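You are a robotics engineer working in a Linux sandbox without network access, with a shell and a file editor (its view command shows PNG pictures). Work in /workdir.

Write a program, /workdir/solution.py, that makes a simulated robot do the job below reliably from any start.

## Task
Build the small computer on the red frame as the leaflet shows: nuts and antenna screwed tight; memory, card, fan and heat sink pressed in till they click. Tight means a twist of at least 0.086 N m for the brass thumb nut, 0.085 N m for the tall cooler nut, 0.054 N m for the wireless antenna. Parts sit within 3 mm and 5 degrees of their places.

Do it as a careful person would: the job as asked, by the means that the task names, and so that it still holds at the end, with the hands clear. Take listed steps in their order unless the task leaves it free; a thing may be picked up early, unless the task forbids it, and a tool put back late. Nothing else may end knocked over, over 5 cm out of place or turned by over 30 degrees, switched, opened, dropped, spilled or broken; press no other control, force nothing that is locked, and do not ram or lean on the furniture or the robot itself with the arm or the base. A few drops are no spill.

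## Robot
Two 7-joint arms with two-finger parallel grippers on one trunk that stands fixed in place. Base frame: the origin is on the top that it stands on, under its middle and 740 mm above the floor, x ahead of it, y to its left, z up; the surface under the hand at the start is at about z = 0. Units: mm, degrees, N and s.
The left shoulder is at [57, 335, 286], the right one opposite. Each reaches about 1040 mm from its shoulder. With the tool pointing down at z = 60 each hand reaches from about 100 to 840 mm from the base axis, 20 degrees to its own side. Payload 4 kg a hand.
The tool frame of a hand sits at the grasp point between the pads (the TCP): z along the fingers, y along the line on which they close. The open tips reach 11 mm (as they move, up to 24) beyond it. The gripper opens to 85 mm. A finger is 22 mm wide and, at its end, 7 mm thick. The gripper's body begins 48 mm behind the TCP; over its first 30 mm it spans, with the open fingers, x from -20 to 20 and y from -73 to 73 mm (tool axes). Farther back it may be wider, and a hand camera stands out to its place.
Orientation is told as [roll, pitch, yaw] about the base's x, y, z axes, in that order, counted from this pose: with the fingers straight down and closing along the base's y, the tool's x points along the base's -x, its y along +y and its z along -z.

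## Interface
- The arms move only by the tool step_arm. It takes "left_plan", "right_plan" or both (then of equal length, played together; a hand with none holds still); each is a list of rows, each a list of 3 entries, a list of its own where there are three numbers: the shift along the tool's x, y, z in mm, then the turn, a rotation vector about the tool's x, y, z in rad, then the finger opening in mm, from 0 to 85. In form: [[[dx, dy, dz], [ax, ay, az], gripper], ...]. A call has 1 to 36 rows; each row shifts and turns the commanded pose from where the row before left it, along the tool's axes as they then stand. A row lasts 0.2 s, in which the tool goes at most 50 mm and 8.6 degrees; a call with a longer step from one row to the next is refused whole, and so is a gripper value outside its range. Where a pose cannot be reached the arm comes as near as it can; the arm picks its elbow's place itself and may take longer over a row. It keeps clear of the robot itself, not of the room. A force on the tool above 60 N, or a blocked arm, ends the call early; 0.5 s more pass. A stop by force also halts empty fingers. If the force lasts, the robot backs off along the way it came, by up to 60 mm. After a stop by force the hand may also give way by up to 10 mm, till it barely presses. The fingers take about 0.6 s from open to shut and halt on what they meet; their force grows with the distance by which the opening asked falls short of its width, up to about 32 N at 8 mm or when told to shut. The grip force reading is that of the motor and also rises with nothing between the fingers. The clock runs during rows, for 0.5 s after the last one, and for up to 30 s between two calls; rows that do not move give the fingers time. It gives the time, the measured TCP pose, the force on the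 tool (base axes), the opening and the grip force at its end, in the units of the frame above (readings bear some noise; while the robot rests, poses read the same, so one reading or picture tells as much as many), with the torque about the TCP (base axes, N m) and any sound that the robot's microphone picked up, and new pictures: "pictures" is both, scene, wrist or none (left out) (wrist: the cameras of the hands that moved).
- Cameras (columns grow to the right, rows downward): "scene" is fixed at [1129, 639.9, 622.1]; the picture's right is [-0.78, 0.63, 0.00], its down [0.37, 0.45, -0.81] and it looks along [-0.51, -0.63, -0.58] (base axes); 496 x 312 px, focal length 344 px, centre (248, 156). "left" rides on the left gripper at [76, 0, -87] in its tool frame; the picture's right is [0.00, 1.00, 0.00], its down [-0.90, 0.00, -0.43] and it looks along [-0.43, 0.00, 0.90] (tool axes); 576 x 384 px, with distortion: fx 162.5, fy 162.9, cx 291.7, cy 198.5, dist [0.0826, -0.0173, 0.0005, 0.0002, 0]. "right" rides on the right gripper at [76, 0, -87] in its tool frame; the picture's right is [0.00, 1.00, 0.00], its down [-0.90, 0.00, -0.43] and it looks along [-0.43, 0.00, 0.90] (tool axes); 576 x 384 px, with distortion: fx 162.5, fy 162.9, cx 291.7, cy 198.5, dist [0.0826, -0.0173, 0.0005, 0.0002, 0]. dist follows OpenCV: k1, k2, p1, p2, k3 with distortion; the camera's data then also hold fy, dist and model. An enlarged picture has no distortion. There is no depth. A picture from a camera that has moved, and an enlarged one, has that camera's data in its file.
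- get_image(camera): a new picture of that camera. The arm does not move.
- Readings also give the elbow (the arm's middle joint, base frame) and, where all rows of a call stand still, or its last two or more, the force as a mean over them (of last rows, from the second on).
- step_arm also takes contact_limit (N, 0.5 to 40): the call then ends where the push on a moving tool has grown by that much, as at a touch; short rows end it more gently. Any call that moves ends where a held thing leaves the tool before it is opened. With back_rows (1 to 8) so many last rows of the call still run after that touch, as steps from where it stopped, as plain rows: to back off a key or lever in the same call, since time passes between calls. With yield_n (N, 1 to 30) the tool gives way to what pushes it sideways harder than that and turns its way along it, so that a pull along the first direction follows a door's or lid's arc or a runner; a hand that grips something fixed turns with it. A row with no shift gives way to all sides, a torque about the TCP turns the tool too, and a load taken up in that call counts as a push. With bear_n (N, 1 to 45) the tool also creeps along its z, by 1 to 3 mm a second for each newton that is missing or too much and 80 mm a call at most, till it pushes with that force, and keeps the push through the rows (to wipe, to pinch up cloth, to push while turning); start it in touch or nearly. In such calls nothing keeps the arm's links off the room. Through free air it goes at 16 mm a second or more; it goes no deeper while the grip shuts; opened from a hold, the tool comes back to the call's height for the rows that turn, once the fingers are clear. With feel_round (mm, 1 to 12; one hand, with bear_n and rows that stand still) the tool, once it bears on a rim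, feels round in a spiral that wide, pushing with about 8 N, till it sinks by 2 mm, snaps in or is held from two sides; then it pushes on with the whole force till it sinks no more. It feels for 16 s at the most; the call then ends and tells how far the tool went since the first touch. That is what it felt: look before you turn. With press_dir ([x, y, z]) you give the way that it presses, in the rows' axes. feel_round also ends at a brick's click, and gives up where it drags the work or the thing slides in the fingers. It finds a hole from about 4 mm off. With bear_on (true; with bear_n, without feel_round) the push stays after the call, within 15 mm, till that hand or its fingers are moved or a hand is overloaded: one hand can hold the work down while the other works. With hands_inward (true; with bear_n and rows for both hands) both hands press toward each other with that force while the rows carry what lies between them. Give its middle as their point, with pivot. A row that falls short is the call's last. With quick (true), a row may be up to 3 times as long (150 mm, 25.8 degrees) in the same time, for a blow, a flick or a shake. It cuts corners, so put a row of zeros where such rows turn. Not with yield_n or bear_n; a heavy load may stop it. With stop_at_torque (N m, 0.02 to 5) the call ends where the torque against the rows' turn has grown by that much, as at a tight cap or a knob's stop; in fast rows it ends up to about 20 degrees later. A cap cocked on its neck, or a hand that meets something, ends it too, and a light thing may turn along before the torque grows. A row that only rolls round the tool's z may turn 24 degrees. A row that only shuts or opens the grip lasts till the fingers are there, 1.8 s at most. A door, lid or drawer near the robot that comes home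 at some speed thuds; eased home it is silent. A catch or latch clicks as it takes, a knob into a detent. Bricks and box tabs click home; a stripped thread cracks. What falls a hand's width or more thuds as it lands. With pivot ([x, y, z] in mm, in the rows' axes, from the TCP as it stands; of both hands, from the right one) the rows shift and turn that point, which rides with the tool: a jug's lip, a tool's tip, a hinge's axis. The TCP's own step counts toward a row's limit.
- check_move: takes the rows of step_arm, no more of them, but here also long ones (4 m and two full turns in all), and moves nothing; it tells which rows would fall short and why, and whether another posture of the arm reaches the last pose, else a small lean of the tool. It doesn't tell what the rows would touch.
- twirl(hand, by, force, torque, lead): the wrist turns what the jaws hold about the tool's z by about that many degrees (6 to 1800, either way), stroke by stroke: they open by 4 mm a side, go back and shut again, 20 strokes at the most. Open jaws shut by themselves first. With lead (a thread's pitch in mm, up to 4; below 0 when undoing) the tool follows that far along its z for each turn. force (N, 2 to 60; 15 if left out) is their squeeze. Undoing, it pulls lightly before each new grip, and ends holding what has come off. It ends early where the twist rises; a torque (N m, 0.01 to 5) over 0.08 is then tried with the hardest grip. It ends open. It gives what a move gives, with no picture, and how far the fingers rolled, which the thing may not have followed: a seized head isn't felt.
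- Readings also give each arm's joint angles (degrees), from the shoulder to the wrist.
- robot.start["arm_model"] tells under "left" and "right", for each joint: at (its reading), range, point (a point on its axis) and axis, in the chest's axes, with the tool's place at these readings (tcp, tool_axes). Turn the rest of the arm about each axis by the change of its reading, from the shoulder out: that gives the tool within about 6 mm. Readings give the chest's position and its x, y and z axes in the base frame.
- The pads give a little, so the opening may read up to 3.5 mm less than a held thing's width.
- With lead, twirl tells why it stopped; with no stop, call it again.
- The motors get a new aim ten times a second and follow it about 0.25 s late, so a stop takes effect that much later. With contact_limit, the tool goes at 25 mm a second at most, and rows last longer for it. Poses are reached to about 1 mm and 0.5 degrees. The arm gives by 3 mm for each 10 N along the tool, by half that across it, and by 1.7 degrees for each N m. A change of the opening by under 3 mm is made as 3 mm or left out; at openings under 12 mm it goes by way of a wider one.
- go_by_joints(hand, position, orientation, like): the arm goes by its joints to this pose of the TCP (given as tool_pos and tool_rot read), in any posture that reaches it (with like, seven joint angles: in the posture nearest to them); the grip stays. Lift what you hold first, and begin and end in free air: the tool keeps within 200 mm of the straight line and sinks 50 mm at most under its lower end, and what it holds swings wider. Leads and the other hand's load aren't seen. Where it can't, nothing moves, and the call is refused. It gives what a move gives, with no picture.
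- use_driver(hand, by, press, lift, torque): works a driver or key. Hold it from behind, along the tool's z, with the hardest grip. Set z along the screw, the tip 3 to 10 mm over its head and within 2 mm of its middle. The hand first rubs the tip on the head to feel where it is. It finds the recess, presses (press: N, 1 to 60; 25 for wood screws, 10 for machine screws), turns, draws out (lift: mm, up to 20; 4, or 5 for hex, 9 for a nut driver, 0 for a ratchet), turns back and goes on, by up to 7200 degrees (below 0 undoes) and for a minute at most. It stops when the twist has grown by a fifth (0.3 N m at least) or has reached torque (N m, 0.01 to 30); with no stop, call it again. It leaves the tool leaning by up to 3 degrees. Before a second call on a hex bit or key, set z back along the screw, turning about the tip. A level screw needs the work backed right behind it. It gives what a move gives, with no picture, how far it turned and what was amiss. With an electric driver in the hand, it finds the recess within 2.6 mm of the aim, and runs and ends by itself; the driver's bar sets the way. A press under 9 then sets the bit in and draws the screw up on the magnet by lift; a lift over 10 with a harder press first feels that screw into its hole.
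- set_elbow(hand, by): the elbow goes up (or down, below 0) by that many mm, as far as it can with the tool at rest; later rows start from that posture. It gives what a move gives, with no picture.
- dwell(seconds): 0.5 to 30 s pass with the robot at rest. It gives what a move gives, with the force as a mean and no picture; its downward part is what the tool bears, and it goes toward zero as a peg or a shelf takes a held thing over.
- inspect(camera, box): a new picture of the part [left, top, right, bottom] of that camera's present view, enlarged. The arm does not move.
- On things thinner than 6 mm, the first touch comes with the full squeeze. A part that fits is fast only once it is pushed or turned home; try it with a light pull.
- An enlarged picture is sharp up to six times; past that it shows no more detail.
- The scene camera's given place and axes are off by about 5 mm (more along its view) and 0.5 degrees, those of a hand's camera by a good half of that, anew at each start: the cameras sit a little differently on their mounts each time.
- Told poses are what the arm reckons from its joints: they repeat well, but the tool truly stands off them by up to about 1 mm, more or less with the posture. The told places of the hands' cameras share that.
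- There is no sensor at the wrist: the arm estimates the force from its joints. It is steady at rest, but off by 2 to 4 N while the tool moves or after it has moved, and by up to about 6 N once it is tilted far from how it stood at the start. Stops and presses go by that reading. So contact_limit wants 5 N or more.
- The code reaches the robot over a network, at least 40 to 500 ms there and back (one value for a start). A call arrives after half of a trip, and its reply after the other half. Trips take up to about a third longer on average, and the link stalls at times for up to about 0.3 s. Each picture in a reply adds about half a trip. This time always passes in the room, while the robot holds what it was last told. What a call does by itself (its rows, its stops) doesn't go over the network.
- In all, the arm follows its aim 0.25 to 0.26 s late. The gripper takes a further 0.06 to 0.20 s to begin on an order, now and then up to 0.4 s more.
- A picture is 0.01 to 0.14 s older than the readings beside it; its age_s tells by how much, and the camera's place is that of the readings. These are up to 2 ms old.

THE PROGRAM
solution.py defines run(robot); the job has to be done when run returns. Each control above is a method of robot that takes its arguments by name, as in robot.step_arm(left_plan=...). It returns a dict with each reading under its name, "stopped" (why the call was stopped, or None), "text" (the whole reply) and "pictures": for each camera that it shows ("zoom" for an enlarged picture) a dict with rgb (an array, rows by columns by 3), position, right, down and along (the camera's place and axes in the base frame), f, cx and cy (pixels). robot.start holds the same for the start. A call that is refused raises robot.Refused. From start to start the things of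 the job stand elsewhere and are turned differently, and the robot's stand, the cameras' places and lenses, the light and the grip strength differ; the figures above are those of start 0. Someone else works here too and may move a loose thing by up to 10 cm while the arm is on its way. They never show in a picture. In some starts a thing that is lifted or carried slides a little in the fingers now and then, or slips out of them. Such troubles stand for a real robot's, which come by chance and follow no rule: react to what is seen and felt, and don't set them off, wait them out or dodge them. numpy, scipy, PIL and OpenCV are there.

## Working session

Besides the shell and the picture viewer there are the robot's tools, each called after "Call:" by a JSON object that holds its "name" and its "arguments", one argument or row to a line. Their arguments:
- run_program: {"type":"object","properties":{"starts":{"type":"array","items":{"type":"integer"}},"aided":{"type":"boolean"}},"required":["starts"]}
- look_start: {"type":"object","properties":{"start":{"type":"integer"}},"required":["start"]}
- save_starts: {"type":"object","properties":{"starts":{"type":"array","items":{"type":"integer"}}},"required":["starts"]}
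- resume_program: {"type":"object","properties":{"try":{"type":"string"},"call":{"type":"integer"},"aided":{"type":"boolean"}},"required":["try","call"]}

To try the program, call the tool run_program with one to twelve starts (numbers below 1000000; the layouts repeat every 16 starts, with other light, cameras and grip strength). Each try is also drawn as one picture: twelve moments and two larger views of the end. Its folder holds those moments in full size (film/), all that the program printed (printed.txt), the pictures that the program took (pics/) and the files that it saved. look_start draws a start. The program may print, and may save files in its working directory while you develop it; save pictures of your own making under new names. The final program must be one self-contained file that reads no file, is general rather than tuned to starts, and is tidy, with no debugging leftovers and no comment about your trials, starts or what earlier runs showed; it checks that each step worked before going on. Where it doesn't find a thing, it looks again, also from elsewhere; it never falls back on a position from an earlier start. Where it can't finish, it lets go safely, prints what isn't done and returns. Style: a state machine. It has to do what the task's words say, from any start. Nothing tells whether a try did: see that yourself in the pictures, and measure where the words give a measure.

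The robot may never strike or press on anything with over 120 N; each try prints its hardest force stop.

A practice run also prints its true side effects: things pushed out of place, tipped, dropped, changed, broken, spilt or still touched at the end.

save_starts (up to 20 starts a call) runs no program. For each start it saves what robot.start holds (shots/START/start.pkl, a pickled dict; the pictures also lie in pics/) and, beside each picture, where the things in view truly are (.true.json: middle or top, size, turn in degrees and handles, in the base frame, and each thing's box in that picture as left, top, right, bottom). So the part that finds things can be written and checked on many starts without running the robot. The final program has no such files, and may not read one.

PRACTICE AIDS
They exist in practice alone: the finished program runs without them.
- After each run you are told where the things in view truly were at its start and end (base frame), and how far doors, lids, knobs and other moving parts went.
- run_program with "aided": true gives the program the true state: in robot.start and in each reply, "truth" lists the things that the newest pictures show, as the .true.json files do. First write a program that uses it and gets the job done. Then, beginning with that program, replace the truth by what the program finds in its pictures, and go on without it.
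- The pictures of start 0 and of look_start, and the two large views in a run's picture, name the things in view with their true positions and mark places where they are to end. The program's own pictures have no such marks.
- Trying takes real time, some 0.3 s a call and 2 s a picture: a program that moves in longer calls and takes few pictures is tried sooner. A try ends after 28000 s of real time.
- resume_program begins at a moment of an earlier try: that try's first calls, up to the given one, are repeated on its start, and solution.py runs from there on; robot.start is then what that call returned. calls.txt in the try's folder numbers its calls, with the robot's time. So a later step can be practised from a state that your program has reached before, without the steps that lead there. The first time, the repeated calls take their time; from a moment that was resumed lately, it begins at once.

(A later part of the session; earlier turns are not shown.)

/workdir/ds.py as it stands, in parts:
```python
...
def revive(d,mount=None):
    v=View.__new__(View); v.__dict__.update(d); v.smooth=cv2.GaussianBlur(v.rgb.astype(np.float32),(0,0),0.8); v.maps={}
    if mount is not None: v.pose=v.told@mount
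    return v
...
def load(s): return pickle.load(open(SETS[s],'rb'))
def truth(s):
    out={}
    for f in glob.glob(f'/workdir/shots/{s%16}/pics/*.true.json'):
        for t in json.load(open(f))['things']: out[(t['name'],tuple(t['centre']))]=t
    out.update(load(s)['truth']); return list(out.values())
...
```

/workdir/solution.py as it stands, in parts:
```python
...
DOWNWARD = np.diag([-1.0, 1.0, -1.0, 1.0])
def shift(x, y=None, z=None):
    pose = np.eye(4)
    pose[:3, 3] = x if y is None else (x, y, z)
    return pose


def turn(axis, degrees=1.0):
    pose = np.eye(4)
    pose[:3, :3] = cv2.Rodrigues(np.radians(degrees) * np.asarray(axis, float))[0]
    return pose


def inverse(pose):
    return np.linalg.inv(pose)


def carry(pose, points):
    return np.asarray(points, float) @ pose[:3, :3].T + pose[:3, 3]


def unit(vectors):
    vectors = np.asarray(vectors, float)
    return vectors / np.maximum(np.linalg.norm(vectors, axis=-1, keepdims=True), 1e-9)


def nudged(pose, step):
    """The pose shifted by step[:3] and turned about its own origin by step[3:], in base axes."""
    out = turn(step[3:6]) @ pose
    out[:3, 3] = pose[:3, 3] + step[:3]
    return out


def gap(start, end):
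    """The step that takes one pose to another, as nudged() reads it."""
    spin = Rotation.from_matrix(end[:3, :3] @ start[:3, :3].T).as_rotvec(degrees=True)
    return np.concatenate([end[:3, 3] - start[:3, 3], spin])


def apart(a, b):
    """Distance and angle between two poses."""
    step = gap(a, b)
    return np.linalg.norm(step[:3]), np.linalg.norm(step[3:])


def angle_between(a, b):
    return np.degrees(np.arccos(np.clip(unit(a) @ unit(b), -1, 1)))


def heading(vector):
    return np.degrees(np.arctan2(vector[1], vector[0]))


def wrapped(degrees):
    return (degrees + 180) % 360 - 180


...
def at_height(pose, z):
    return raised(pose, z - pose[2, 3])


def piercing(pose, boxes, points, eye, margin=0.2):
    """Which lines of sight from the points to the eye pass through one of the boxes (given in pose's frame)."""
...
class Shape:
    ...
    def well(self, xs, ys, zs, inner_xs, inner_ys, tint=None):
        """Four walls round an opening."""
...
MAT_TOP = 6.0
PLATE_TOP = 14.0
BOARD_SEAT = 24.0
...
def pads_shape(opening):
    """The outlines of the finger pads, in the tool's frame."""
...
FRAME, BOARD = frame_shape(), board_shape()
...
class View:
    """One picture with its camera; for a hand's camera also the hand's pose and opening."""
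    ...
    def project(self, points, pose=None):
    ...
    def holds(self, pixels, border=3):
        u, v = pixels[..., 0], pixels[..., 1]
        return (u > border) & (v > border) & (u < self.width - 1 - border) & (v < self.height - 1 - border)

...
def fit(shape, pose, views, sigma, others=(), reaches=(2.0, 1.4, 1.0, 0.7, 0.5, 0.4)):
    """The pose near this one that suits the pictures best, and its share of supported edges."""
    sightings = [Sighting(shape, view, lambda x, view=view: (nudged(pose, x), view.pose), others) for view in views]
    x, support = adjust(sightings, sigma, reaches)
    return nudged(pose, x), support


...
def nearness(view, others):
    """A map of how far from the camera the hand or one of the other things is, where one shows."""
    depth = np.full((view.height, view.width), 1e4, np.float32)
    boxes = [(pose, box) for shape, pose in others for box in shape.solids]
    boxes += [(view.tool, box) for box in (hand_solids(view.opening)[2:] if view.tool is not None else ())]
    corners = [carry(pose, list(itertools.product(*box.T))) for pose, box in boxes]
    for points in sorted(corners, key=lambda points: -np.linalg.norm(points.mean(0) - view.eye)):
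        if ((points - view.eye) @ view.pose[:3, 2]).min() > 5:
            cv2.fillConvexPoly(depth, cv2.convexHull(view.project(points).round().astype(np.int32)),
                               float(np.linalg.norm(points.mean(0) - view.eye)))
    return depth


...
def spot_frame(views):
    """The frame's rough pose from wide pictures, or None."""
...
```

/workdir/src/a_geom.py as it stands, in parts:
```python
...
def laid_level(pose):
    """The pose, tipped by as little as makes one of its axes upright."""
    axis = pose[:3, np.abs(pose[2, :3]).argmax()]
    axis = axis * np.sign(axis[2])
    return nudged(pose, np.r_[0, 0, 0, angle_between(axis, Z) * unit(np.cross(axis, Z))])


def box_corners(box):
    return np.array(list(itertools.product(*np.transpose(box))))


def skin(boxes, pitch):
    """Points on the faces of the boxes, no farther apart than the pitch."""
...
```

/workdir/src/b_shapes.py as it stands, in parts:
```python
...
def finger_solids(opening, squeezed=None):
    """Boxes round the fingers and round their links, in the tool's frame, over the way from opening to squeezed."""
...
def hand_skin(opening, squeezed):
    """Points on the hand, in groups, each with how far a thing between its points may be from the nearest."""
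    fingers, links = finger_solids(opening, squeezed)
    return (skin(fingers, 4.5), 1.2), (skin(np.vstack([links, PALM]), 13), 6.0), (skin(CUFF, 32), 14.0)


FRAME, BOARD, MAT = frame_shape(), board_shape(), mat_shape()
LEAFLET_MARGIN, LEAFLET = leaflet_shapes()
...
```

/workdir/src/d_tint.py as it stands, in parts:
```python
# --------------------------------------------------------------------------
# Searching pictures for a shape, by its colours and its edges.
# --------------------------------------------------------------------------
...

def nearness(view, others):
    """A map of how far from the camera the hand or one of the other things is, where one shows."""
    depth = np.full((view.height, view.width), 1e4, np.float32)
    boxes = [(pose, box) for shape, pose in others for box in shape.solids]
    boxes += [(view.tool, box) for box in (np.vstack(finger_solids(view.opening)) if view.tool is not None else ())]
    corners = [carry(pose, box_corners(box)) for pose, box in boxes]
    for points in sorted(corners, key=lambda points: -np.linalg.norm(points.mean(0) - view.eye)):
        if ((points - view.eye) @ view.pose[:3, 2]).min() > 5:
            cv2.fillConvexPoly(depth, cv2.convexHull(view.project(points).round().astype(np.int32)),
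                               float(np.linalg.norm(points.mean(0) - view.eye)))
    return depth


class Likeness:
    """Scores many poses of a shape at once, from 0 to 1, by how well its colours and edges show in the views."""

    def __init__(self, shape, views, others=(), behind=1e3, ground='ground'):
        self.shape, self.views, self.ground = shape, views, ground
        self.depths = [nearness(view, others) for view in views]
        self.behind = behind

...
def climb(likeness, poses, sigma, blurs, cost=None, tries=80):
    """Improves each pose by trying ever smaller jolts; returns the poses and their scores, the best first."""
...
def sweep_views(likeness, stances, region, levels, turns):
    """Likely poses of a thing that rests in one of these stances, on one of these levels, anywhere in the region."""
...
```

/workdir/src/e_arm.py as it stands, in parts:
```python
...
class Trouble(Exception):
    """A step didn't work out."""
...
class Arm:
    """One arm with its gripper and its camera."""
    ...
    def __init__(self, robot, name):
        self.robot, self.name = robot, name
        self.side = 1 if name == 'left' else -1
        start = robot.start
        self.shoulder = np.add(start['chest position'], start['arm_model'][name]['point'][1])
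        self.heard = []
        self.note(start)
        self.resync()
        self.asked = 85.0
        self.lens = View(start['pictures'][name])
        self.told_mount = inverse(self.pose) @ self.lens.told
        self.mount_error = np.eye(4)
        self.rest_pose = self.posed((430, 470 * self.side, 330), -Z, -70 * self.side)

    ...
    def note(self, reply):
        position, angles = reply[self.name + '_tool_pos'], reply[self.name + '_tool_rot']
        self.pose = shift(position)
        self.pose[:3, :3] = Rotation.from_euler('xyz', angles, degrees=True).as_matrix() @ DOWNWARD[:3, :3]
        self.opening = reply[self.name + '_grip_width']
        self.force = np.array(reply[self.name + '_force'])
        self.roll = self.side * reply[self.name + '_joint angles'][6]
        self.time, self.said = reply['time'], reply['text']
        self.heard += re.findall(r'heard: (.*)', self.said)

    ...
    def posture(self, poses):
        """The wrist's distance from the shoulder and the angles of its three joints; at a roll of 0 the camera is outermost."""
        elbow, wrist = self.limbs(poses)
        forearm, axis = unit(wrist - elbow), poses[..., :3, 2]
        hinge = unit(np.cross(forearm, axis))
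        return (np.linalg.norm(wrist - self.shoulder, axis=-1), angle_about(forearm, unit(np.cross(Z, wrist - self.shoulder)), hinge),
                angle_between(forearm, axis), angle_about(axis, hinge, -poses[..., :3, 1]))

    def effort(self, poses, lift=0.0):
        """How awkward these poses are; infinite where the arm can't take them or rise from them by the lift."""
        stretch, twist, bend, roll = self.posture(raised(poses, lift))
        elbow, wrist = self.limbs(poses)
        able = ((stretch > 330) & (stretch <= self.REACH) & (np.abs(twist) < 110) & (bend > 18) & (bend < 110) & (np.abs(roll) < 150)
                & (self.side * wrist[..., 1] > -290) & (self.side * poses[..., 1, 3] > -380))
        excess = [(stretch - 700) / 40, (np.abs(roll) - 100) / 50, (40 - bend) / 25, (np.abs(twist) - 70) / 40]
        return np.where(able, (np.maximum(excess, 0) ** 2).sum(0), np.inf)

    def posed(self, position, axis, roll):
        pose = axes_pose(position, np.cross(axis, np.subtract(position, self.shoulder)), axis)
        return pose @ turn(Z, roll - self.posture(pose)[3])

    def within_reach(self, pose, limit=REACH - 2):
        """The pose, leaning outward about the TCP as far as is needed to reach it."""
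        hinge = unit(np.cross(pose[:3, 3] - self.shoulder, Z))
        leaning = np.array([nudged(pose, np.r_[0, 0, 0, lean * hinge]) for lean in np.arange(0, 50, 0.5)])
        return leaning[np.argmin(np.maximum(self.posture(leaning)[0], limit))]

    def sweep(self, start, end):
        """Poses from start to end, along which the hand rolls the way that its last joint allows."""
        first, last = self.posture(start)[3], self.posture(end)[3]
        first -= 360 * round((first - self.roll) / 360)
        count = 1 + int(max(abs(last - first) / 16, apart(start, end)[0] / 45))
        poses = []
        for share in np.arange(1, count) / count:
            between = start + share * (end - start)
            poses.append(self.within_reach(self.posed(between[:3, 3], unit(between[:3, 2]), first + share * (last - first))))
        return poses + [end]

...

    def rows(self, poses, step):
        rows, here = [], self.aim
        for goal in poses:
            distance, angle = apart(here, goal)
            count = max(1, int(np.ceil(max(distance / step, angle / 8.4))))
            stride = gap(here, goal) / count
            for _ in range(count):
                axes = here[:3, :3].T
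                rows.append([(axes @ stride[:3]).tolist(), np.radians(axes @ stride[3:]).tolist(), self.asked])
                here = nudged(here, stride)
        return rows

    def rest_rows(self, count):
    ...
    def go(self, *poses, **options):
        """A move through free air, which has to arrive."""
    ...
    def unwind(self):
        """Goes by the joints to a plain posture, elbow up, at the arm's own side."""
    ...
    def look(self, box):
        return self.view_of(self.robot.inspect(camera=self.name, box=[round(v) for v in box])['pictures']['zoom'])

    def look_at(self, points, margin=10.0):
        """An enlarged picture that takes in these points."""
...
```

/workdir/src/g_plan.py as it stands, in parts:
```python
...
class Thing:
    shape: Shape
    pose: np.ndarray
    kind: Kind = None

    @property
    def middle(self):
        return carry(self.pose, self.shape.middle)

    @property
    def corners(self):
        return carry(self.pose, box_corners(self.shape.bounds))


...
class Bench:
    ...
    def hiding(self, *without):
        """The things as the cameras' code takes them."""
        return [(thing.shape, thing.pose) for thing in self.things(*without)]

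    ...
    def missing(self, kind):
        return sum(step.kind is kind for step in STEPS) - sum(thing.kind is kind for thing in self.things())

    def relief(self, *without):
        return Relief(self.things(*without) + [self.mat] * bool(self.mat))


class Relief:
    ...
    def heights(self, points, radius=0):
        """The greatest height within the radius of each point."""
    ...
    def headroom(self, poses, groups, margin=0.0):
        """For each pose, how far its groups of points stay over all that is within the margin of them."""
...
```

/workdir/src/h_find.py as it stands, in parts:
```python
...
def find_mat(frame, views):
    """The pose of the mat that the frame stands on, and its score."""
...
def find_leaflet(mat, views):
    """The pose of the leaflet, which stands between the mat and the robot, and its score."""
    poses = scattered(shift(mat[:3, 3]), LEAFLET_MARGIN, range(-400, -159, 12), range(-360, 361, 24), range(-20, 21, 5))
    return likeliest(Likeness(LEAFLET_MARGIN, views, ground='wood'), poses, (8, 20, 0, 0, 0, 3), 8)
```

```bash
cd /workdir; python3 - <<'E'
p='src/e_arm.py'; s=open(p).read()
s=s.replace("""        self.asked = 85.0
        self.lens""","""        self.asked = 85.0
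        self.load = self.grasp = None
        self.lens""")
s=s.replace("""        hinge = unit(np.cross(pose[:3, 3] - self.shoulder, Z))
        leaning = np.array([nudged(pose, np.r_[0, 0, 0, lean * hinge]) for lean in np.arange(0, 50, 0.5)])
        return leaning[np.argmin(np.maximum(self.posture(leaning)[0], limit))]
""","""        leans = np.arange(0, 50, 0.5)[:, None] * unit(np.cross(pose[:3, 3] - self.shoulder, Z))
        wrists = pose[:3, 3] - self.WRIST * Rotation.from_rotvec(leans, degrees=True).apply(pose[:3, 2].copy())
        return nudged(pose, np.r_[0, 0, 0, leans[np.maximum(np.linalg.norm(wrists - self.shoulder, axis=1), limit).argmin()]])
""")
s=s.replace("""    def rows(self, poses, step):
        rows, here = [], self.aim
        for goal in poses:
            distance, angle = apart(here, goal)
            count = max(1, int(np.ceil(max(distance / step, angle / 8.4))))
            stride = gap(here, goal) / count
            for _ in range(count):
""","""    def rows(self, poses, step):
        \"\"\"Rows through the poses; a number among them is the fingers' opening from there on.\"\"\"
        rows, here = [], self.aim
        for goal in poses:
            if np.ndim(goal) == 0:
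                self.asked = float(goal)
                continue
            distance, angle = apart(here, goal)
            count = int(np.ceil(max(distance / step, angle / 8.4) - 1e-4))
            stride = gap(here, goal) / max(count, 1)
            for _ in range(count):
""")
s=s.replace("""        count = 1 + int(max(abs(last - first) / 16, apart(start, end)[0] / 45))""","""        count = 1 + int(max(abs(last - first) / 16, apart(start, end)[0] / 45, angle_between(start[:3, 2], end[:3, 2]) / 12))""")
open(p,'w').write(s)

p='src/g_plan.py'; s=open(p).read()
s=s.replace("""    kind: Kind = None

    @property
    def middle""","""    kind: Kind = None
    holder: object = None

    @property
    def middle""")
s=s.replace("""    def relief(self, *without):""","""    @property
    def complete(self):
        return not any(self.missing(kind) for kind in KINDS)

    def relief(self, *without):""")
open(p,'w').write(s)

p='src/d_tint.py'; s=open(p).read()
s=s.replace('''def nearness(view, others):
    """A map of how far from the camera the hand or one of the other things is, where one shows."""
    depth = np.full((view.height, view.width), 1e4, np.float32)
    boxes = [(pose, box) for shape, pose in others for box in shape.solids]
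    boxes += [(view.tool, box) for box in (np.vstack(finger_solids(view.opening)) if view.tool is not None else ())]
    corners = [carry(pose, box_corners(box)) for pose, box in boxes]
    for points in sorted(corners, key=lambda points: -np.linalg.norm(points.mean(0) - view.eye)):
        if ((points - view.eye) @ view.pose[:3, 2]).min() > 5:
            cv2.fillConvexPoly(depth, cv2.convexHull(view.project(points).round().astype(np.int32)),
                               float(np.linalg.norm(points.mean(0) - view.eye)))
    return depth
''','''def nearness(view, others, over):
    """A map of how far from the camera the hand or one of the other things is, where one shows and stands over that level."""
    depth = np.full((view.height, view.width), 1e4, np.float32)
    corners = [carry(pose, shape.corners) for shape, pose in others]
    corners += [carry(view.tool, box_corners(box)) for box in np.vstack(finger_solids(view.opening)) if view.tool is not None] if view.tool is not None else []
    boxes = np.vstack([np.zeros((0, 3)), *corners]).reshape(-1, 8, 3)
    boxes = boxes[(boxes[..., 2].max(1) > over) & (((boxes - view.eye) @ view.pose[:3, 2]).min(1) > 5)]
    distances, pixels = np.linalg.norm(boxes.mean(1) - view.eye, axis=1), view.project(boxes).round().astype(np.int32)
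    for box in np.argsort(-distances):
        cv2.fillConvexPoly(depth, cv2.convexHull(np.ascontiguousarray(pixels[box])), float(distances[box]))
    return depth
'''.replace(" if view.tool is not None] if view","] if view"))
s=s.replace("""others=(), behind=1e3, ground='ground'):""","""others=(), behind=1e3, over=-1.0, ground='ground'):""").replace("nearness(view, others) for view","nearness(view, others, over) for view")
open(p,'w').write(s)
E
cat > src/i_scout.py <<'E'


# --------------------------------------------------------------------------
# Moving over the bench, and keeping what is known of it true.
# --------------------------------------------------------------------------

class Crew:
    """Both arms. One works at a time, while the other waits at its side."""

    CLEARANCE = 18.0    # over what is known to stand there
    BLIND = 140.0       # height of the TCP while something may stand where it isn't known

    def __init__(self, robot, bench):
        self.bench = bench
        self.arms = Arm(robot, 'left'), Arm(robot, 'right')

    def other(self, arm):
        return self.arms[1 - self.arms.index(arm)]

    def nearest(self, point):
        return min(self.arms, key=lambda arm: np.linalg.norm(point - arm.shoulder))

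    @staticmethod
    def outline(arm, opening):
        """Points on the hand and on what it holds."""
        groups = hand_skin(float(round(max(opening, arm.opening))), float(round(min(opening, arm.opening))))
        if arm.load:
            groups += ((carry(inverse(arm.grasp.poses[0]), skin([arm.load.shape.bounds], 12)), 6.0),)
        return groups

    def clear_over(self, arm, pose):
        """The pose, raised as far as the open hand needs."""
        room = self.bench.relief().headroom(pose[None], self.outline(arm, 85), 6)[0]
        height = max(pose[2, 3] + max(self.CLEARANCE - room, 0), 0 if self.bench.complete else self.BLIND)
        return arm.within_reach(at_height(pose, height))

    def cross(self, arm, goal, opening=None):
        """Rises as far as is needed, crosses, and comes straight down on the goal."""
        opening = arm.asked if opening is None else opening
        relief, groups = self.bench.relief(arm.load), self.outline(arm, arm.opening if arm.load else opening)
        for height in np.arange(90 if self.bench.complete else self.BLIND, 480, 20):
            start, end = (arm.within_reach(at_height(pose, height)) if pose[2, 3] < height else pose for pose in (arm.aim, goal))
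            path = arm.sweep(start, end)
            if relief.headroom(np.array([start, *path]), groups, 22).min() > self.CLEARANCE:
                break
        arm.go(start, opening, *path, goal, rest=1)

    def park(self, arm):
        if apart(arm.pose, arm.rest_pose)[0] > 30:
            self.cross(arm, arm.rest_pose)

    def travel(self, arm, goal, opening=None):
        self.park(self.other(arm))
        self.cross(arm, goal, opening)


class Scout:
    """Finds things with the hands' cameras."""

    FAINT, FOUND, SURE = 0.3, 0.42, 0.6

    def __init__(self, robot, crew, bench):
        self.robot, self.crew, self.bench = robot, crew, bench
        self.rounds = 0

    # -- the bench as a whole

    def find_frame(self):
        pictures = self.robot.start['pictures']
        frame = spot_frame([View(pictures['scene'])] + [View(pictures[arm.name]) for arm in self.crew.arms])
        for arm, y in itertools.product(self.crew.arms, (250, 0)):
            if frame is None:
                self.crew.travel(arm, arm.within_reach(arm.posed((600, y * arm.side, 330), -Z, 0)), 85)
                frame = spot_frame([arm.look([30, 0, 546, 344])])
        if frame is None:
            raise Trouble('the red frame is nowhere to be seen')
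        self.bench.frame = Thing(FRAME, frame)

    def calibrate(self, arm):
        frame, views = self.bench.frame, []
        way = (frame.middle - arm.shoulder) * (1, 1, 0)
        middle = (frame.middle - unit(way) * max(np.linalg.norm(way) - 640, 0)) * (1, 1, 0)
        for roll, height, aside, back in ((90, 210, 30, 0), (0, 170, 0, 40), (-80, 140, -10, 10), (140, 150, -50, 50)):
            position = middle + aside * arm.side * np.cross(Z, unit(way)) - back * unit(way) + height * Z
            self.crew.travel(arm, arm.within_reach(arm.posed(position, -Z, roll * arm.side), 715), 85)
            views.append(arm.look_at(frame.corners))
        error, pose, support = calibrate(frame.pose, views, arm.look_at(carry(arm.pose, pads_shape(arm.opening).points), 5))
        if support < 0.6:
            raise Trouble(f'the {arm.name} camera does not show the frame as expected')
        arm.mount_error, frame.pose = error, pose

    def overview(self, arm):
        """Pictures of the arm's side of the bench, from other places each time."""
        views = []
        for station in range(5):
            zigzag, onward = 45 * (-1) ** (station + self.rounds), 30 + 100 * station + 37 * (self.rounds % 3)
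            camera = shift(self.bench.frame.middle * (1, 1, 0) + (zigzag - 50, arm.side * onward, 220))
            self.crew.travel(arm, arm.within_reach(camera @ turn(Z, 90 * arm.side) @ DOWNWARD @ shift(-55, 0, 0), 715), 85)
            views += [arm.look(box) for box in ((90, 60, 330, 220), (254, 60, 494, 220))] + [arm.look((70, 0, 514, 296))]
        return views

    def find_fixtures(self, views):
        mat, score = find_mat(self.bench.frame.pose, views)
        if score < self.FOUND:
            raise Trouble('the mat cannot be made out')
        leaflet, score = find_leaflet(mat, views)
        self.bench.mat = Thing(MAT, mat)
        self.bench.fixtures += [Thing(LEAFLET, leaflet)] * (score > self.FOUND)

    def survey(self, views):
        """Searches the views for all the parts that are missing."""
        bench, margin = self.bench, 110 + 60 * min(self.rounds, 3)
        region = np.transpose([bench.mat.corners.min(0) - (margin, margin - 80, 0), bench.mat.corners.max(0) + margin - 80])[:2]
        doubtful = []
        for kind in KINDS:
            for pose, score in self.candidates(kind, views, region, anyhow=self.rounds > 0) if bench.missing(kind) else ():
                if bench.missing(kind) and score > self.SURE:
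                    self.add(Thing(kind.shape, pose, kind))
                else:
                    doubtful.append(Thing(kind.shape, pose, kind))
        for thing in doubtful:
            taken = any(np.linalg.norm(thing.middle - other.middle) < 12 for other in bench.loose)
            if bench.missing(thing.kind) and not taken and self.match(thing, self.examine(thing)):
                self.add(thing)
        self.rounds += 1

    def add(self, thing):
        self.bench.loose.append(thing)
        if thing.kind.holder and thing.pose[2, 2] > 0.97:
            thing.holder = Thing(thing.kind.holder, thing.pose)
            self.bench.fixtures.append(thing.holder)

    def candidates(self, kind, views, region, anyhow, without=()):
        """The likeliest places of a kind, with their scores: as it stands at the start, or anyhow and on anything."""
        others = self.bench.hiding(*without)
        searches = [(Likeness(kind.shape, views, others), kind.levels + (MAT_TOP / 2,) * (anyhow and min(kind.levels) > MAT_TOP))]
        if anyhow:
            searches += [(Likeness(kind.shape, views, others, over=level + 10, ground='any'), (level,)) for level in (PLATE_TOP, BOARD_SEAT + 2)]
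        stances = kind.stances if anyhow else (UPRIGHT, *(stance for stance in kind.rests if stance is not UPRIGHT))
        results = [sweep_views(likeness, stances, region if k == 0 else self.footprint(region), levels, kind.turns or 360)
                   for k, (likeness, levels) in enumerate(searches)]
        poses, scores = (np.concatenate(column) for column in zip(*results))
        found = []
        for best in np.argsort(-scores)[:(scores > self.FAINT).sum()]:
            middle = carry(poses[best], kind.shape.middle)
            if all(np.linalg.norm(middle - carry(pose, kind.shape.middle)) > max(kind.shape.radius / 2, 14) for pose, _ in found):
                found.append((poses[best], scores[best]))
        return found[:4]

    def footprint(self, region):
        """The part of the region that the frame covers."""
        corners = self.bench.frame.corners[:, :2]
        return np.clip(np.transpose([corners.min(0), corners.max(0)]), region[:, :1], region[:, 1:])

    # -- single things

    def examine(self, thing, reach=25.0):
        """Two pictures of a thing and of what is within reach of it, from sides that show it well."""
        arm, rolls = self.crew.nearest(thing.middle), np.arange(-120, 121, 40)
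        height = thing.corners[:, 2].max() + 35 + 0.6 * (thing.shape.radius + reach)
        poses = [arm.within_reach(arm.posed((*thing.middle[:2], height), -Z, roll) @ shift(-10, 0, 0)) for roll in rolls]
        points = thing.middle + 0.8 * (thing.corners - thing.middle)
        hidden = np.array([np.any([piercing(pose, shape.solids, points, carry(tool, arm.told_mount[:3, 3]))
                                   for shape, pose in self.bench.hiding(thing, thing.holder)], 0).mean() for tool in poses])
        views = []
        for _ in range(2):
            best = np.argmin(hidden + np.abs(rolls - arm.roll) / 1000)
            hidden[np.abs(rolls - rolls[best]) < 70] += 1
            self.crew.travel(arm, self.crew.clear_over(arm, poses[best]), 85)
            views.append(arm.look_at(thing.corners, reach))
        return views

    def likeness(self, thing, views):
        foot = thing.shape.heights(thing.pose)[0]
        return Likeness(thing.shape, views, self.bench.hiding(thing, thing.holder), 30, foot + 4, 'ground' if foot < 10 else 'any')

    def match(self, thing, views, flips=True):
        """Brings a thing's pose up to date, if the views show it close to where it was; tells whether they do."""
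        shape, likeness = thing.shape, self.likeness(thing, views)
        ways = [turn(Z, yaw) @ over for over in (UPRIGHT, UPSIDE_DOWN) for yaw in range(0, 360 // (thing.kind.turns or 360), 90)]
        starts = np.array([thing.pose @ shift(shape.middle) @ way @ shift(-shape.middle) for way in ways[:None if flips else 1]])
        spin = np.degrees(2.5 / shape.radius)
        poses, scores = climb(likeness, starts, np.array([3, 3, 2, spin, spin, 1.5 * spin]), np.geomspace(2.5, 0.5, 7),
                              lambda trials: 0.06 * (1 - trials[:, 2, 2]))
        if likeness(poses[:1], 0.7)[0] < self.FOUND:
            return False
        others = self.bench.hiding(thing, thing.holder)
        pose = fit(shape, poses[0], views, (1, 1, 1, spin / 2, spin / 2, spin / 2), others, (1.4, 1.0, 0.7, 0.5))[0]
        if apart(pose, laid_level(pose))[1] < 2.5 + 0.5 * spin:
            pose = fit(shape, laid_level(pose), views, (1, 1, 1, 0.05, 0.05, spin / 2), others, (1.4, 1.0, 0.7, 0.5, 0.4))[0]
        thing.pose = pose
        return True

    def locate(self, thing):
        """Looks at a loose thing closely, and round about if it is gone; tells whether it was found."""
        if self.match(thing, self.examine(thing)):
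            return True
        region = thing.middle[:2, None] + (-125, 125)
        for pose, _ in self.candidates(thing.kind, self.examine(thing, 125), region, True, (thing, thing.holder))[:2]:
            thing.pose = pose
            if self.match(thing, self.examine(thing)):
                return True
        return False
E
cat > dev_head.py <<'E'


# ======== development harness ========
import os, pickle, sys, time, traceback
np.set_printoptions(precision=1, suppress=True, linewidth=200)
TRUE_NAMES={MOTHERBOARD:'mother',SUPPLY:'power',CARD:'card',DRIVE:'drive',MEMORY:'memory',COOLER:'cooler block',FAN:'fan',PROCESSOR:'processor',HEAT_SINK:'sink',THUMB_NUT:'thumb',TALL_NUT:'tall',ANTENNA:'antenna'}
class Watchdog(BaseException): pass
class Watched:
    """Counts calls and real time; logs; keeps the newest truth."""
    def __init__(s,robot,calls,minutes):
        s.r,s.left,s.end=robot,calls,time.time()+60*minutes; s.start,s.Refused=robot.start,robot.Refused; s.truth=[]; s.n=0; s.t=0
        s.log=open('log.txt','w'); s.seen={}
    def say(s,*a): print(*a,file=s.log,flush=True)
    def __getattr__(s,name):
        def call(**k):
            s.n+=1
            if s.n>s.left or time.time()>s.end: raise Watchdog()
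            try: r=getattr(s.r,name)(**k)
            except s.Refused as e: s.say('#%d'%s.n,name,'REFUSED',e); raise
            s.t=r.get('time',s.t); t=r.get('truth')
            if t is not None and r.get('pictures'):
                s.truth=t if isinstance(t,list) else t['things']
                for x in s.truth: s.seen[(x['name'],tuple(x['centre']))]=x
            h=k.get('hand') or k.get('camera') or ('left' if 'left_plan' in k else 'right')
            if name!='inspect' and h!='scene':
                extra=' | '.join(l for l in r['text'].split('\n') if not re.match(r'(left|right)_|chest|time|(left|right) joints|truth',l)).split('; the commanded')[0][:230]
                s.say('#%d t%.0f'%(s.n,s.t),name[:5],h[0],len(k.get(h+'_plan',())),{a:b for a,b in k.items() if a in('contact_limit','bear_n','feel_round','torque','by')} or '',r[h+'_tool_pos'],r[h+'_tool_rot'],'F',r[h+'_force'],'w',r[h+'_grip_width'],'J7',r[h+'_joint angles'][6],extra)
            else: s.say('#%d t%.0f'%(s.n,s.t),name,h,k.get('box'))
            return r
        return call
def frozen(v): return {k:(None if k in('smooth','maps') else x) for k,x in v.__dict__.items()}
def true_error(w,thing,pose=None):
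    pose=thing.pose if pose is None else pose; m=carry(pose,thing.shape.middle)
    ts=[t for t in w.truth if TRUE_NAMES.get(thing.kind,'~') in t['name']]
    if not ts: return 'no truth'
    t=min(ts,key=lambda t:np.linalg.norm(m-t['centre'])); n=thing.kind.turns
    yaw=wrapped((heading(pose[:3,0])-t['yaw']+90)*n)/n if n else 0
    return 'err %s foot %+.1f yaw %+.1f tilt %.0f/%.0f'%((m-t['centre'])[:2],thing.shape.heights(pose)[0]-t['foot_top_z'][0],yaw,angle_between(pose[:3,2],Z),t['tilt'])
def dump_bench(b):
    tag=lambda t:(t.kind.name if t.kind else None,t.shape.bounds,t.pose)
    return dict(frame=b.frame.pose,mat=b.mat.pose,fixtures=[tag(t) for t in b.fixtures],loose=[tag(t) for t in b.loose],mounted=[tag(t) for t in b.mounted])
E
cat > x5.py <<'E'

def run(robot):
    w=Watched(robot,400,22); out={'sv':[],'close':[]}; print(os.getcwd(),sys.argv)
    try:
        bench=Bench(); crew=Crew(w,bench); scout=Scout(w,crew,bench)
        for a in crew.arms: a.unwind()
        scout.find_frame(); views=[]
        for a in crew.arms: scout.calibrate(a); views+=scout.overview(a)
        out['sv']=[frozen(v) for v in views]; out['truth']=list(w.seen.values()); out['err']={a.name:a.mount_error for a in crew.arms}
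        t0=time.process_time(); scout.find_fixtures(views[2::3])
        cand=scout.candidates
        def logged(kind,*a,**k):
            r=cand(kind,*a,**k); w.truth=out['truth']; w.say(kind.name,[('%.2f'%c,true_error(w,Thing(kind.shape,p,kind))) for p,c in r]); return r
        scout.candidates=logged
        scout.survey([v for k,v in enumerate(views) if k%3<2]); print('cpu %.0f t %.0f missing'%(time.process_time()-t0,w.t),[k.name for k in KINDS if bench.missing(k)])
        out['bench0']=dump_bench(bench)
        for t in sorted(bench.loose,key=lambda t:t.middle[1]):
            before=t.pose; vs=scout.examine(t); ok=scout.match(t,vs); out['close'].append((t.kind.name,before,[frozen(v) for v in vs],list(w.truth)))
            w.say('CLOSE',t.kind.name,ok,'%.2f'%scout.likeness(t,vs)(t.pose[None],0.7)[0],true_error(w,t))
        out['bench']=dump_bench(bench)
    except (Exception,Watchdog): traceback.print_exc(limit=-2)
    pickle.dump(out,open('D.pkl','wb'))
E
cat > build.sh <<'E'
#!/bin/sh
cd /workdir
if [ -n "$1" ]; then cat src/*.py dev_head.py $1 > solution.py; else cat src/*.py > solution.py; fi
python3 -m py_compile solution.py
E
cat > mock.py <<'E'
"""A kinematic stand-in for the robot, to catch errors before a real try."""
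from ds import *
class Mock:
    class Refused(Exception): pass
    def __init__(s,k):
        s.start=pickle.load(open(f'/workdir/shots/{k%16}/start.pkl','rb')); s.arms={n:Arm(s,n) for n in('left','right')}
        s.pose={n:a.pose for n,a in s.arms.items()}; s.w=dict(left=85,right=85); s.t=0; s.j={n:a.roll for n,a in s.arms.items()}; s.calls=0
    def reply(s):
        r=dict(time=s.t,text='',stopped=None,pictures={}); s.calls+=1
        for n,T in s.pose.items():
            r[n+'_tool_pos']=T[:3,3].tolist(); r[n+'_tool_rot']=Rotation.from_matrix(T[:3,:3]@DOWNWARD[:3,:3]).as_euler('xyz',degrees=True).tolist()
            r[n+'_grip_width']=s.w[n]; r[n+'_force']=[0,0,0]; r[n+'_joint angles']=[0]*6+[s.j[n]*s.arms[n].side]
        return r
    def step_arm(s,**k):
        for n in s.pose:
            rows=k.get(n+'_plan')
            if rows is None: continue
            assert 1<=len(rows)<=36
            for d,a,g in rows:
                assert np.linalg.norm(d)<=50 and 0<=g<=85 and (np.degrees(np.linalg.norm(a))<=8.6 or (abs(a[0])+abs(a[1])==0 and np.degrees(abs(a[2]))<=24)),(d,a,g)
                s.pose[n]=s.pose[n]@shift(d)@turn(np.degrees(a)); s.w[n]=g; s.t+=.2
                st,tw,be,ro=s.arms[n].posture(s.pose[n]); s.j[n]+=wrapped(ro-s.j[n])
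                if st>735 or st<300 or abs(s.j[n])>170 or be<12 or be>120: print('  LIMIT',n,s.pose[n][:3,3].round(),np.round([st,tw,be,s.j[n]]))
        s.t+=.8; return s.reply()
    def go_by_joints(s,hand,position,orientation,like):
        T=shift(position); T[:3,:3]=Rotation.from_euler('xyz',orientation,degrees=True).as_matrix()@DOWNWARD[:3,:3]; s.pose[hand]=T; s.j[hand]=s.arms[hand].posture(T)[3]; return s.reply()
    def inspect(s,camera,box):
        assert 0<=box[0]<box[2]<=576 and 0<=box[1]<box[3]<=384,box
        c=s.pose[camera]@s.arms[camera].told_mount; r=s.reply()
        r['pictures']['zoom']=dict(rgb=np.zeros((384,576,3),np.uint8),f=300,cx=288,cy=192,position=c[:3,3],down=c[:3,1],along=c[:3,2]); return r
E
cat > t8.py <<'E'
from mock import *
for s in (0,12):
    m=Mock(s); b=Bench(); c=Crew(m,b); sc=Scout(m,c,b)
    for a in c.arms: a.unwind()
    sc.find_frame()
    for a in c.arms:
        try: sc.calibrate(a)
        except Trouble as e: print(e)
        sc.overview(a)
    print(m.t,m.calls)
    C=load(s); vs=[revive(d,CAL[s,n][0]) for n in('left','right') for d in C[n]['sv']] if 'CAL' in dir() else None
    from m5 import CAL
    vs=[revive(d,CAL[s,n][0]) for n in('left','right') for d in C[n]['sv']]; b.frame.pose=CAL[s,'left'][1]
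    t0=time.time(); sc.find_fixtures(vs); sc.survey(vs); print([(t.kind.name,t.middle.round()) for t in b.loose],time.time()-t0)
    t0=time.time(); print(sc.locate(b.loose[-1]),time.time()-t0,m.t)
E
python3 t8.py
```

```text
the left camera does not show the frame as expected
the right camera does not show the frame as expected
67.80000000000032 62Traceback (most recent call last):
  File "/workdir/t8.py", line 14, in <module>
    t0=time.time(); sc.find_fixtures(vs); sc.survey(vs); print([(t.kind.name,t.middle.round()) for t in b.loose],time.time()-t0)
                    ~~~~~~~~~~~~~~~~^^^^
  File "/workdir/src/i_scout.py", line 108, in find_fixtures
    self.bench.fixtures += [Thing(LEAFLET, leaflet)] * (score > self.FOUND)
                           ~~~~~~~~~~~~~~~~~~~~~~~~~~^~~~~~~~~~~~~~~~~~~~~~
TypeError: can't multiply sequence by non-int of type 'numpy.bool'
```

```bash
cd /workdir; python3 - <<'E'
p='src/i_scout.py'; s=open(p).read()
s=s.replace("""        self.bench.fixtures += [Thing(LEAFLET, leaflet)] * (score > self.FOUND)
""","""        if score > self.FOUND:
            self.bench.fixtures.append(Thing(LEAFLET, leaflet))
""")
open(p,'w').write(s)
E
python3 t8.py; ./build.sh x5.py
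```

```text
the left camera does not show the frame as expected
the right camera does not show the frame as expected
67.80000000000032 62
[('motherboard', array([ 723., -295.,   46.])), ('power supply', array([750., 300.,  25.])), ('graphics card', array([535., -74.,  36.])), ('drive', array([538., 308.,  53.])), ('drive', array([541., 200.,  55.])), ('memory module', array([735., 180.,  25.])), ('memory module', array([739., 223.,  21.])), ('cooler', array([ 564., -380.,   19.])), ('fan', array([ 521., -300.,   13.])), ('processor', array([780., 370.,  19.])), ('heat sink', array([ 531., -203.,   12.])), ('brass thumb nut', array([694., 355.,  15.])), ('tall cooler nut', array([534.,  45.,  24.])), ('tall cooler nut', array([535., 105.,  24.]))] 22.651134729385376
False 0.6147966384887695 118.80000000000078
the left camera does not show the frame as expected
the right camera does not show the frame as expected
68.60000000000032 62
  LIMIT right [ 307. -278.  140.] [ 300.    0.   37. -102.]
  LIMIT right [ 306. -278.  140.] [299.  -0.  37. -95.]
  LIMIT right [ 305. -278.  140.] [298.   0.  37. -88.]
  LIMIT right [ 304. -278.  140.] [297.  -0.  37. -82.]
  LIMIT right [ 303. -278.  140.] [296.   0.  36. -75.]
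  LIMIT right [ 302. -278.  140.] [295.   0.  36. -68.]
  LIMIT right [ 301. -278.  140.] [295.   0.  36. -62.]
  LIMIT right [ 300. -279.  140.] [294.   0.  36. -55.]
  LIMIT right [ 299. -279.  140.] [293.   0.  36. -48.]
  LIMIT right [ 298. -279.  140.] [292.   0.  36. -42.]
  LIMIT right [ 298. -279.  140.] [292.   0.  36. -42.]
[('motherboard', array([ 575., -244.,   46.])), ('power supply', array([601., 350.,  26.])), ('graphics card', array([ 342., -113.,   14.])), ('drive', array([388., 358.,  54.])), ('drive', array([391., 251.,  54.])), ('memory module', array([585., 229.,  26.])), ('memory module', array([588., 273.,  21.])), ('cooler', array([ 415., -330.,   18.])), ('fan', array([ 448., -257.,   14.])), ('processor', array([630., 419.,  20.])), ('brass thumb nut', array([447., 479.,   7.])), ('brass thumb nut', array([375., 426.,  14.])), ('tall cooler nut', array([384., 155.,  24.])), ('tall cooler nut', array([385.,  95.,  24.]))] 20.601762056350708
False 0.6290504932403564 113.60000000000073
```

```bash
cd /workdir; python3 - <<'E'
import pickle
s=pickle.load(open('shots/0/start.pkl','rb')); print(s['arm_model']['left']['range'])
E
sed -i 's/(stretch > 330)/(stretch > 265)/' src/e_arm.py; sed -i 's/st<300/st<250/' mock.py; ./build.sh x5.py
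```

```text
[[-175.0, 175.0], [-126.0, 126.0], [-175.0, 175.0], [2.0, 145.0], [-175.0, 175.0], [-117.0, 117.0], [-175.0, 175.0]]
```

Call:
{"name": "run_program", "arguments": {
  "starts": [17,18,19,20,21,22,24,27,28,29,30,31],
  "aided": true
}}

```text
start 17: the simulator could not run this start; take another

start 18: the simulator could not run this start; take another

start 19: the simulator could not run this start; take another

start 20: the simulator could not run this start; take another

start 21: the program ran to its end; ended at 226 s after 59 calls; force stops 0; side effects: none; picture: runs/016_start21/film.png
truly, at the start (base frame, mm): small power supply middle [750.0, 300.0, 26.0], turned 90.0 degrees; mini motherboard middle [725.0, -295.0, 46.0], turned 90.0 degrees; processor chip middle [780.0, 370.0, 19.0], turned 90.0 degrees; copper cooler block middle [565.0, -380.0, 19.0], turned 90.0 degrees; storage drive middle [540.0, 200.0, 56.0], turned 90.0 degrees; storage drive middle [540.0, 305.0, 56.0], turned 90.0 degrees; brass thumb nut middle [677.0, 303.0, 14.0], turned -85.0 degrees; brass thumb nut middle [840.0, 300.0, 7.0], turned 91.0 degrees; tall cooler nut middle [535.0, 45.0, 25.0], turned 90.0 degrees; tall cooler nut middle [535.0, 105.0, 25.0], turned 90.0 degrees; memory module middle [735.0, 180.0, 25.0], turned 90.0 degrees; memory module middle [735.0, 225.0, 25.0], turned 90.0 degrees; cooler fan middle [501.0, -232.0, 13.0], turned 155.0 degrees; chipset heat sink middle [576.0, -297.0, 15.0], turned -61.0 degrees; slim graphics card middle [497.0, -118.0, 36.0], turned 63.0 degrees; wireless antenna middle [595.0, 375.0, 35.0], turned 90.0 degrees
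truly, at the end (base frame, mm): small power supply middle [750.0, 300.0, 26.0], turned 90.0 degrees; mini motherboard middle [725.0, -295.0, 46.0], turned 90.0 degrees; processor chip middle [780.0, 370.0, 19.0], turned 90.0 degrees; copper cooler block middle [565.0, -380.0, 19.0], turned 90.0 degrees; storage drive middle [540.0, 200.0, 56.0], turned 90.0 degrees; storage drive middle [540.0, 305.0, 56.0], turned 90.0 degrees; brass thumb nut middle [677.0, 303.0, 14.0], turned -85.0 degrees; brass thumb nut middle [840.0, 300.0, 7.0], turned 91.0 degrees; tall cooler nut middle [535.0, 45.0, 25.0], turned 90.0 degrees; tall cooler nut middle [535.0, 105.0, 25.0], turned 90.0 degrees; memory module middle [735.0, 180.0, 25.0], turned 90.0 degrees; memory module middle [735.0, 225.0, 25.0], turned 90.0 degrees; cooler fan middle [501.0, -232.0, 13.0], turned 155.0 degrees; chipset heat sink middle [576.0, -297.0, 15.0], turned -61.0 degrees; slim graphics card middle [497.0, -118.0, 36.0], turned 63.0 degrees; wireless antenna middle [595.0, 375.0, 35.0], turned 90.0 degrees
Traceback (most recent call last):
  File "solution.py", line 1175, in look
    return self.view_of(self.robot.inspect(camera=self.name, box=[round(v) for v in box])['pictures']['zoom'])
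                        ~~~~~~~~~~~~~~~~~~^^^^^^^^^^^^^^^^^^^^^^^^^^^^^^^^^^^^^^^^^^^^^^^
  File "solution.py", line 1922, in call
    if s.n>s.left or time.time()>s.end: raise Watchdog()
                                        ^^^^^^^^^^^^^^^^
<run_path>.Watchdog

start 22: the program did not end by itself; ended at 117 s after 62 calls; force stops 0; side effects: none; picture: runs/016_start22/film.png
truly, at the start (base frame, mm): small power supply middle [700.0, 250.0, 26.0], turned 90.0 degrees; mini motherboard middle [675.0, -345.0, 46.0], turned 90.0 degrees; processor chip middle [730.0, 320.0, 19.0], turned 90.0 degrees; copper cooler block middle [515.0, -430.0, 19.0], turned 90.0 degrees; storage drive middle [490.0, 150.0, 56.0], turned 90.0 degrees; storage drive middle [490.0, 255.0, 56.0], turned 90.0 degrees; brass thumb nut middle [442.0, 239.0, 7.0], turned 80.0 degrees; brass thumb nut middle [566.0, 371.0, 7.0], turned 177.0 degrees; tall cooler nut middle [485.0, -5.0, 25.0], turned 90.0 degrees; tall cooler nut middle [485.0, 55.0, 25.0], turned 90.0 degrees; memory module middle [685.0, 130.0, 25.0], turned 90.0 degrees; memory module middle [685.0, 175.0, 25.0], turned 90.0 degrees; cooler fan middle [400.0, -378.0, 8.0], turned -78.0 degrees; chipset heat sink middle [419.0, -160.0, 9.0], turned -177.0 degrees; slim graphics card middle [462.0, -260.0, 14.0], turned 83.0 degrees; wireless antenna middle [545.0, 325.0, 35.0], turned 90.0 degrees
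truly, at the end (base frame, mm): small power supply middle [700.0, 250.0, 26.0], turned 90.0 degrees; mini motherboard middle [675.0, -345.0, 46.0], turned 90.0 degrees; processor chip middle [730.0, 320.0, 19.0], turned 90.0 degrees; copper cooler block middle [515.0, -430.0, 19.0], turned 90.0 degrees; storage drive middle [490.0, 150.0, 56.0], turned 90.0 degrees; storage drive middle [490.0, 255.0, 56.0], turned 90.0 degrees; brass thumb nut middle [442.0, 239.0, 7.0], turned 80.0 degrees; brass thumb nut middle [566.0, 371.0, 7.0], turned 177.0 degrees; tall cooler nut middle [485.0, -5.0, 25.0], turned 90.0 degrees; tall cooler nut middle [485.0, 55.0, 25.0], turned 90.0 degrees; memory module middle [685.0, 130.0, 25.0], turned 90.0 degrees; memory module middle [685.0, 175.0, 25.0], turned 90.0 degrees; cooler fan middle [400.0, -378.0, 8.0], turned -78.0 degrees; chipset heat sink middle [419.0, -160.0, 9.0], turned -177.0 degrees; slim graphics card middle [462.0, -260.0, 14.0], turned 83.0 degrees; wireless antenna middle [545.0, 325.0, 35.0], turned 90.0 degrees

start 24: the simulator could not run this start; take another

start 27: the program ran to its end; ended at 222 s after 52 calls; force stops 0; side effects: none; picture: runs/016_start27/film.png
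truly, at the start (base frame, mm): small power supply middle [750.0, 300.0, 26.0], turned 90.0 degrees; mini motherboard middle [725.0, -295.0, 46.0], turned 90.0 degrees; processor chip middle [780.0, 370.0, 19.0], turned 90.0 degrees; copper cooler block middle [565.0, -380.0, 19.0], turned 90.0 degrees; storage drive middle [540.0, 200.0, 56.0], turned 90.0 degrees; storage drive middle [540.0, 305.0, 56.0], turned 90.0 degrees; brass thumb nut middle [482.0, 416.0, 8.0], turned 113.0 degrees; brass thumb nut middle [547.0, 388.0, 14.0], turned 140.0 degrees; tall cooler nut middle [535.0, 45.0, 25.0], turned 90.0 degrees; tall cooler nut middle [535.0, 105.0, 25.0], turned 90.0 degrees; memory module middle [735.0, 180.0, 25.0], turned 90.0 degrees; memory module middle [735.0, 225.0, 25.0], turned 90.0 degrees; cooler fan middle [497.0, -278.0, 12.0], turned -33.0 degrees; chipset heat sink middle [615.0, -321.0, 15.0], turned -13.0 degrees; slim graphics card middle [468.0, -140.0, 16.0], turned -103.0 degrees; wireless antenna middle [595.0, 375.0, 35.0], turned 90.0 degrees
truly, at the end (base frame, mm): small power supply middle [750.0, 300.0, 26.0], turned 90.0 degrees; mini motherboard middle [725.0, -295.0, 46.0], turned 90.0 degrees; processor chip middle [780.0, 370.0, 19.0], turned 90.0 degrees; copper cooler block middle [565.0, -380.0, 19.0], turned 90.0 degrees; storage drive middle [540.0, 200.0, 56.0], turned 90.0 degrees; storage drive middle [540.0, 305.0, 56.0], turned 90.0 degrees; brass thumb nut middle [482.0, 416.0, 8.0], turned 113.0 degrees; brass thumb nut middle [547.0, 388.0, 14.0], turned 140.0 degrees; tall cooler nut middle [535.0, 45.0, 25.0], turned 90.0 degrees; tall cooler nut middle [535.0, 105.0, 25.0], turned 90.0 degrees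; memory module middle [735.0, 180.0, 25.0], turned 90.0 degrees; memory module middle [735.0, 225.0, 25.0], turned 90.0 degrees; cooler fan middle [497.0, -278.0, 12.0], turned -33.0 degrees; chipset heat sink middle [615.0, -321.0, 15.0], turned -13.0 degrees; slim graphics card middle [468.0, -140.0, 16.0], turned -103.0 degrees; wireless antenna middle [595.0, 375.0, 35.0], turned 90.0 degrees
Traceback (most recent call last):
  File "solution.py", line 1175, in look
    return self.view_of(self.robot.inspect(camera=self.name, box=[round(v) for v in box])['pictures']['zoom'])
                        ~~~~~~~~~~~~~~~~~~^^^^^^^^^^^^^^^^^^^^^^^^^^^^^^^^^^^^^^^^^^^^^^^
  File "solution.py", line 1922, in call
    if s.n>s.left or time.time()>s.end: raise Watchdog()
                                        ^^^^^^^^^^^^^^^^
<run_path>.Watchdog

start 28: the simulator could not run this start; take another

start 29: the program ran to its end; ended at 220 s after 50 calls; force stops 0; side effects: none; picture: runs/016_start29/film.png
truly, at the start (base frame, mm): small power supply middle [750.0, 300.0, 26.0], turned 90.0 degrees; mini motherboard middle [725.0, -295.0, 46.0], turned 90.0 degrees; processor chip middle [780.0, 370.0, 19.0], turned 90.0 degrees; copper cooler block middle [565.0, -380.0, 19.0], turned 90.0 degrees; storage drive middle [540.0, 200.0, 56.0], turned 90.0 degrees; storage drive middle [540.0, 305.0, 56.0], turned 90.0 degrees; brass thumb nut middle [487.0, 316.0, 7.0], turned -95.0 degrees; brass thumb nut middle [626.0, 424.0, 7.0], turned 177.0 degrees; tall cooler nut middle [535.0, 45.0, 25.0], turned 90.0 degrees; tall cooler nut middle [535.0, 105.0, 25.0], turned 90.0 degrees; memory module middle [735.0, 180.0, 25.0],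 turned 90.0 degrees; memory module middle [735.0, 225.0, 25.0], turned 90.0 degrees; cooler fan middle [597.0, -282.0, 14.0], turned -103.0 degrees; chipset heat sink middle [513.0, -174.0, 15.0], turned 167.0 degrees; slim graphics card middle [535.0, -75.0, 38.0], turned 90.0 degrees; wireless antenna middle [595.0, 375.0, 35.0], turned 90.0 degrees
truly, at the end (base frame, mm): small power supply middle [750.0, 300.0, 26.0], turned 90.0 degrees; mini motherboard middle [725.0, -295.0, 46.0], turned 90.0 degrees; processor chip middle [780.0, 370.0, 19.0], turned 90.0 degrees; copper cooler block middle [565.0, -380.0, 19.0], turned 90.0 degrees; storage drive middle [540.0, 200.0, 56.0], turned 90.0 degrees; storage drive middle [540.0, 305.0, 56.0], turned 90.0 degrees; brass thumb nut middle [487.0, 316.0, 7.0], turned -95.0 degrees; brass thumb nut middle [626.0, 424.0, 7.0], turned 177.0 degrees; tall cooler nut middle [535.0, 45.0, 25.0], turned 90.0 degrees; tall cooler nut middle [535.0, 105.0, 25.0], turned 90.0 degrees; memory module middle [735.0, 180.0, 25.0], turned 90.0 degrees; memory module middle [735.0, 225.0, 25.0], turned 90.0 degrees; cooler fan middle [597.0, -282.0, 14.0], turned -103.0 degrees; chipset heat sink middle [513.0, -174.0, 15.0], turned 167.0 degrees; slim graphics card middle [535.0, -75.0, 38.0], turned 90.0 degrees; wireless antenna middle [595.0, 375.0, 35.0], turned 90.0 degrees
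Traceback (most recent call last):
  File "solution.py", line 1097, in play
    reply = self.robot.step_arm(**{self.name + '_plan': rows[first:first + 36]}, **options)
  File "solution.py", line 1922, in call
    if s.n>s.left or time.time()>s.end: raise Watchdog()
                                        ^^^^^^^^^^^^^^^^
<run_path>.Watchdog

start 30: the program did not end by itself; ended at 85 s after 62 calls; force stops 0; side effects: none; picture: runs/016_start30/film.png
truly, at the start (base frame, mm): small power supply middle [694.0, 394.0, 26.0], turned 164.0 degrees; mini motherboard middle [725.0, -295.0, 46.0], turned 90.0 degrees; processor chip middle [780.0, 370.0, 19.0], turned 90.0 degrees; copper cooler block middle [565.0, -380.0, 19.0], turned 90.0 degrees; storage drive middle [540.0, 200.0, 56.0], turned 90.0 degrees; storage drive middle [540.0, 305.0, 56.0], turned 90.0 degrees; brass thumb nut middle [687.0, 303.0, 14.0], turned -140.0 degrees; brass thumb nut middle [480.0, 396.0, 8.0], turned -116.0 degrees; tall cooler nut middle [535.0, 45.0, 25.0], turned 90.0 degrees; tall cooler nut middle [535.0, 105.0, 25.0], turned 90.0 degrees; memory module middle [735.0, 180.0, 25.0], turned 90.0 degrees; memory module middle [735.0, 225.0, 25.0], turned 90.0 degrees; cooler fan middle [513.0, -301.0, 14.0], turned 179.0 degrees; chipset heat sink middle [602.0, -190.0, 15.0], turned -110.0 degrees; slim graphics card middle [531.0, -237.0, 14.0], turned 159.0 degrees; wireless antenna middle [595.0, 375.0, 35.0], turned 90.0 degrees
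truly, at the end (base frame, mm): small power supply middle [694.0, 394.0, 26.0], turned 164.0 degrees; mini motherboard middle [725.0, -295.0, 46.0], turned 90.0 degrees; processor chip middle [780.0, 370.0, 19.0], turned 90.0 degrees; copper cooler block middle [565.0, -380.0, 19.0], turned 90.0 degrees; storage drive middle [540.0, 200.0, 56.0], turned 90.0 degrees; storage drive middle [540.0, 305.0, 56.0], turned 90.0 degrees; brass thumb nut middle [687.0, 303.0, 14.0], turned -140.0 degrees; brass thumb nut middle [480.0, 396.0, 8.0], turned -116.0 degrees; tall cooler nut middle [535.0, 45.0, 25.0], turned 90.0 degrees; tall cooler nut middle [535.0, 105.0, 25.0], turned 90.0 degrees; memory module middle [735.0, 180.0, 25.0], turned 90.0 degrees; memory module middle [735.0, 225.0, 25.0], turned 90.0 degrees; cooler fan middle [513.0, -301.0, 14.0], turned 179.0 degrees; chipset heat sink middle [602.0, -190.0, 15.0], turned -110.0 degrees; slim graphics card middle [531.0, -237.0, 14.0], turned 159.0 degrees; wireless antenna middle [595.0, 375.0, 35.0], turned 90.0 degrees

start 31: the simulator could not run this start; take another
```

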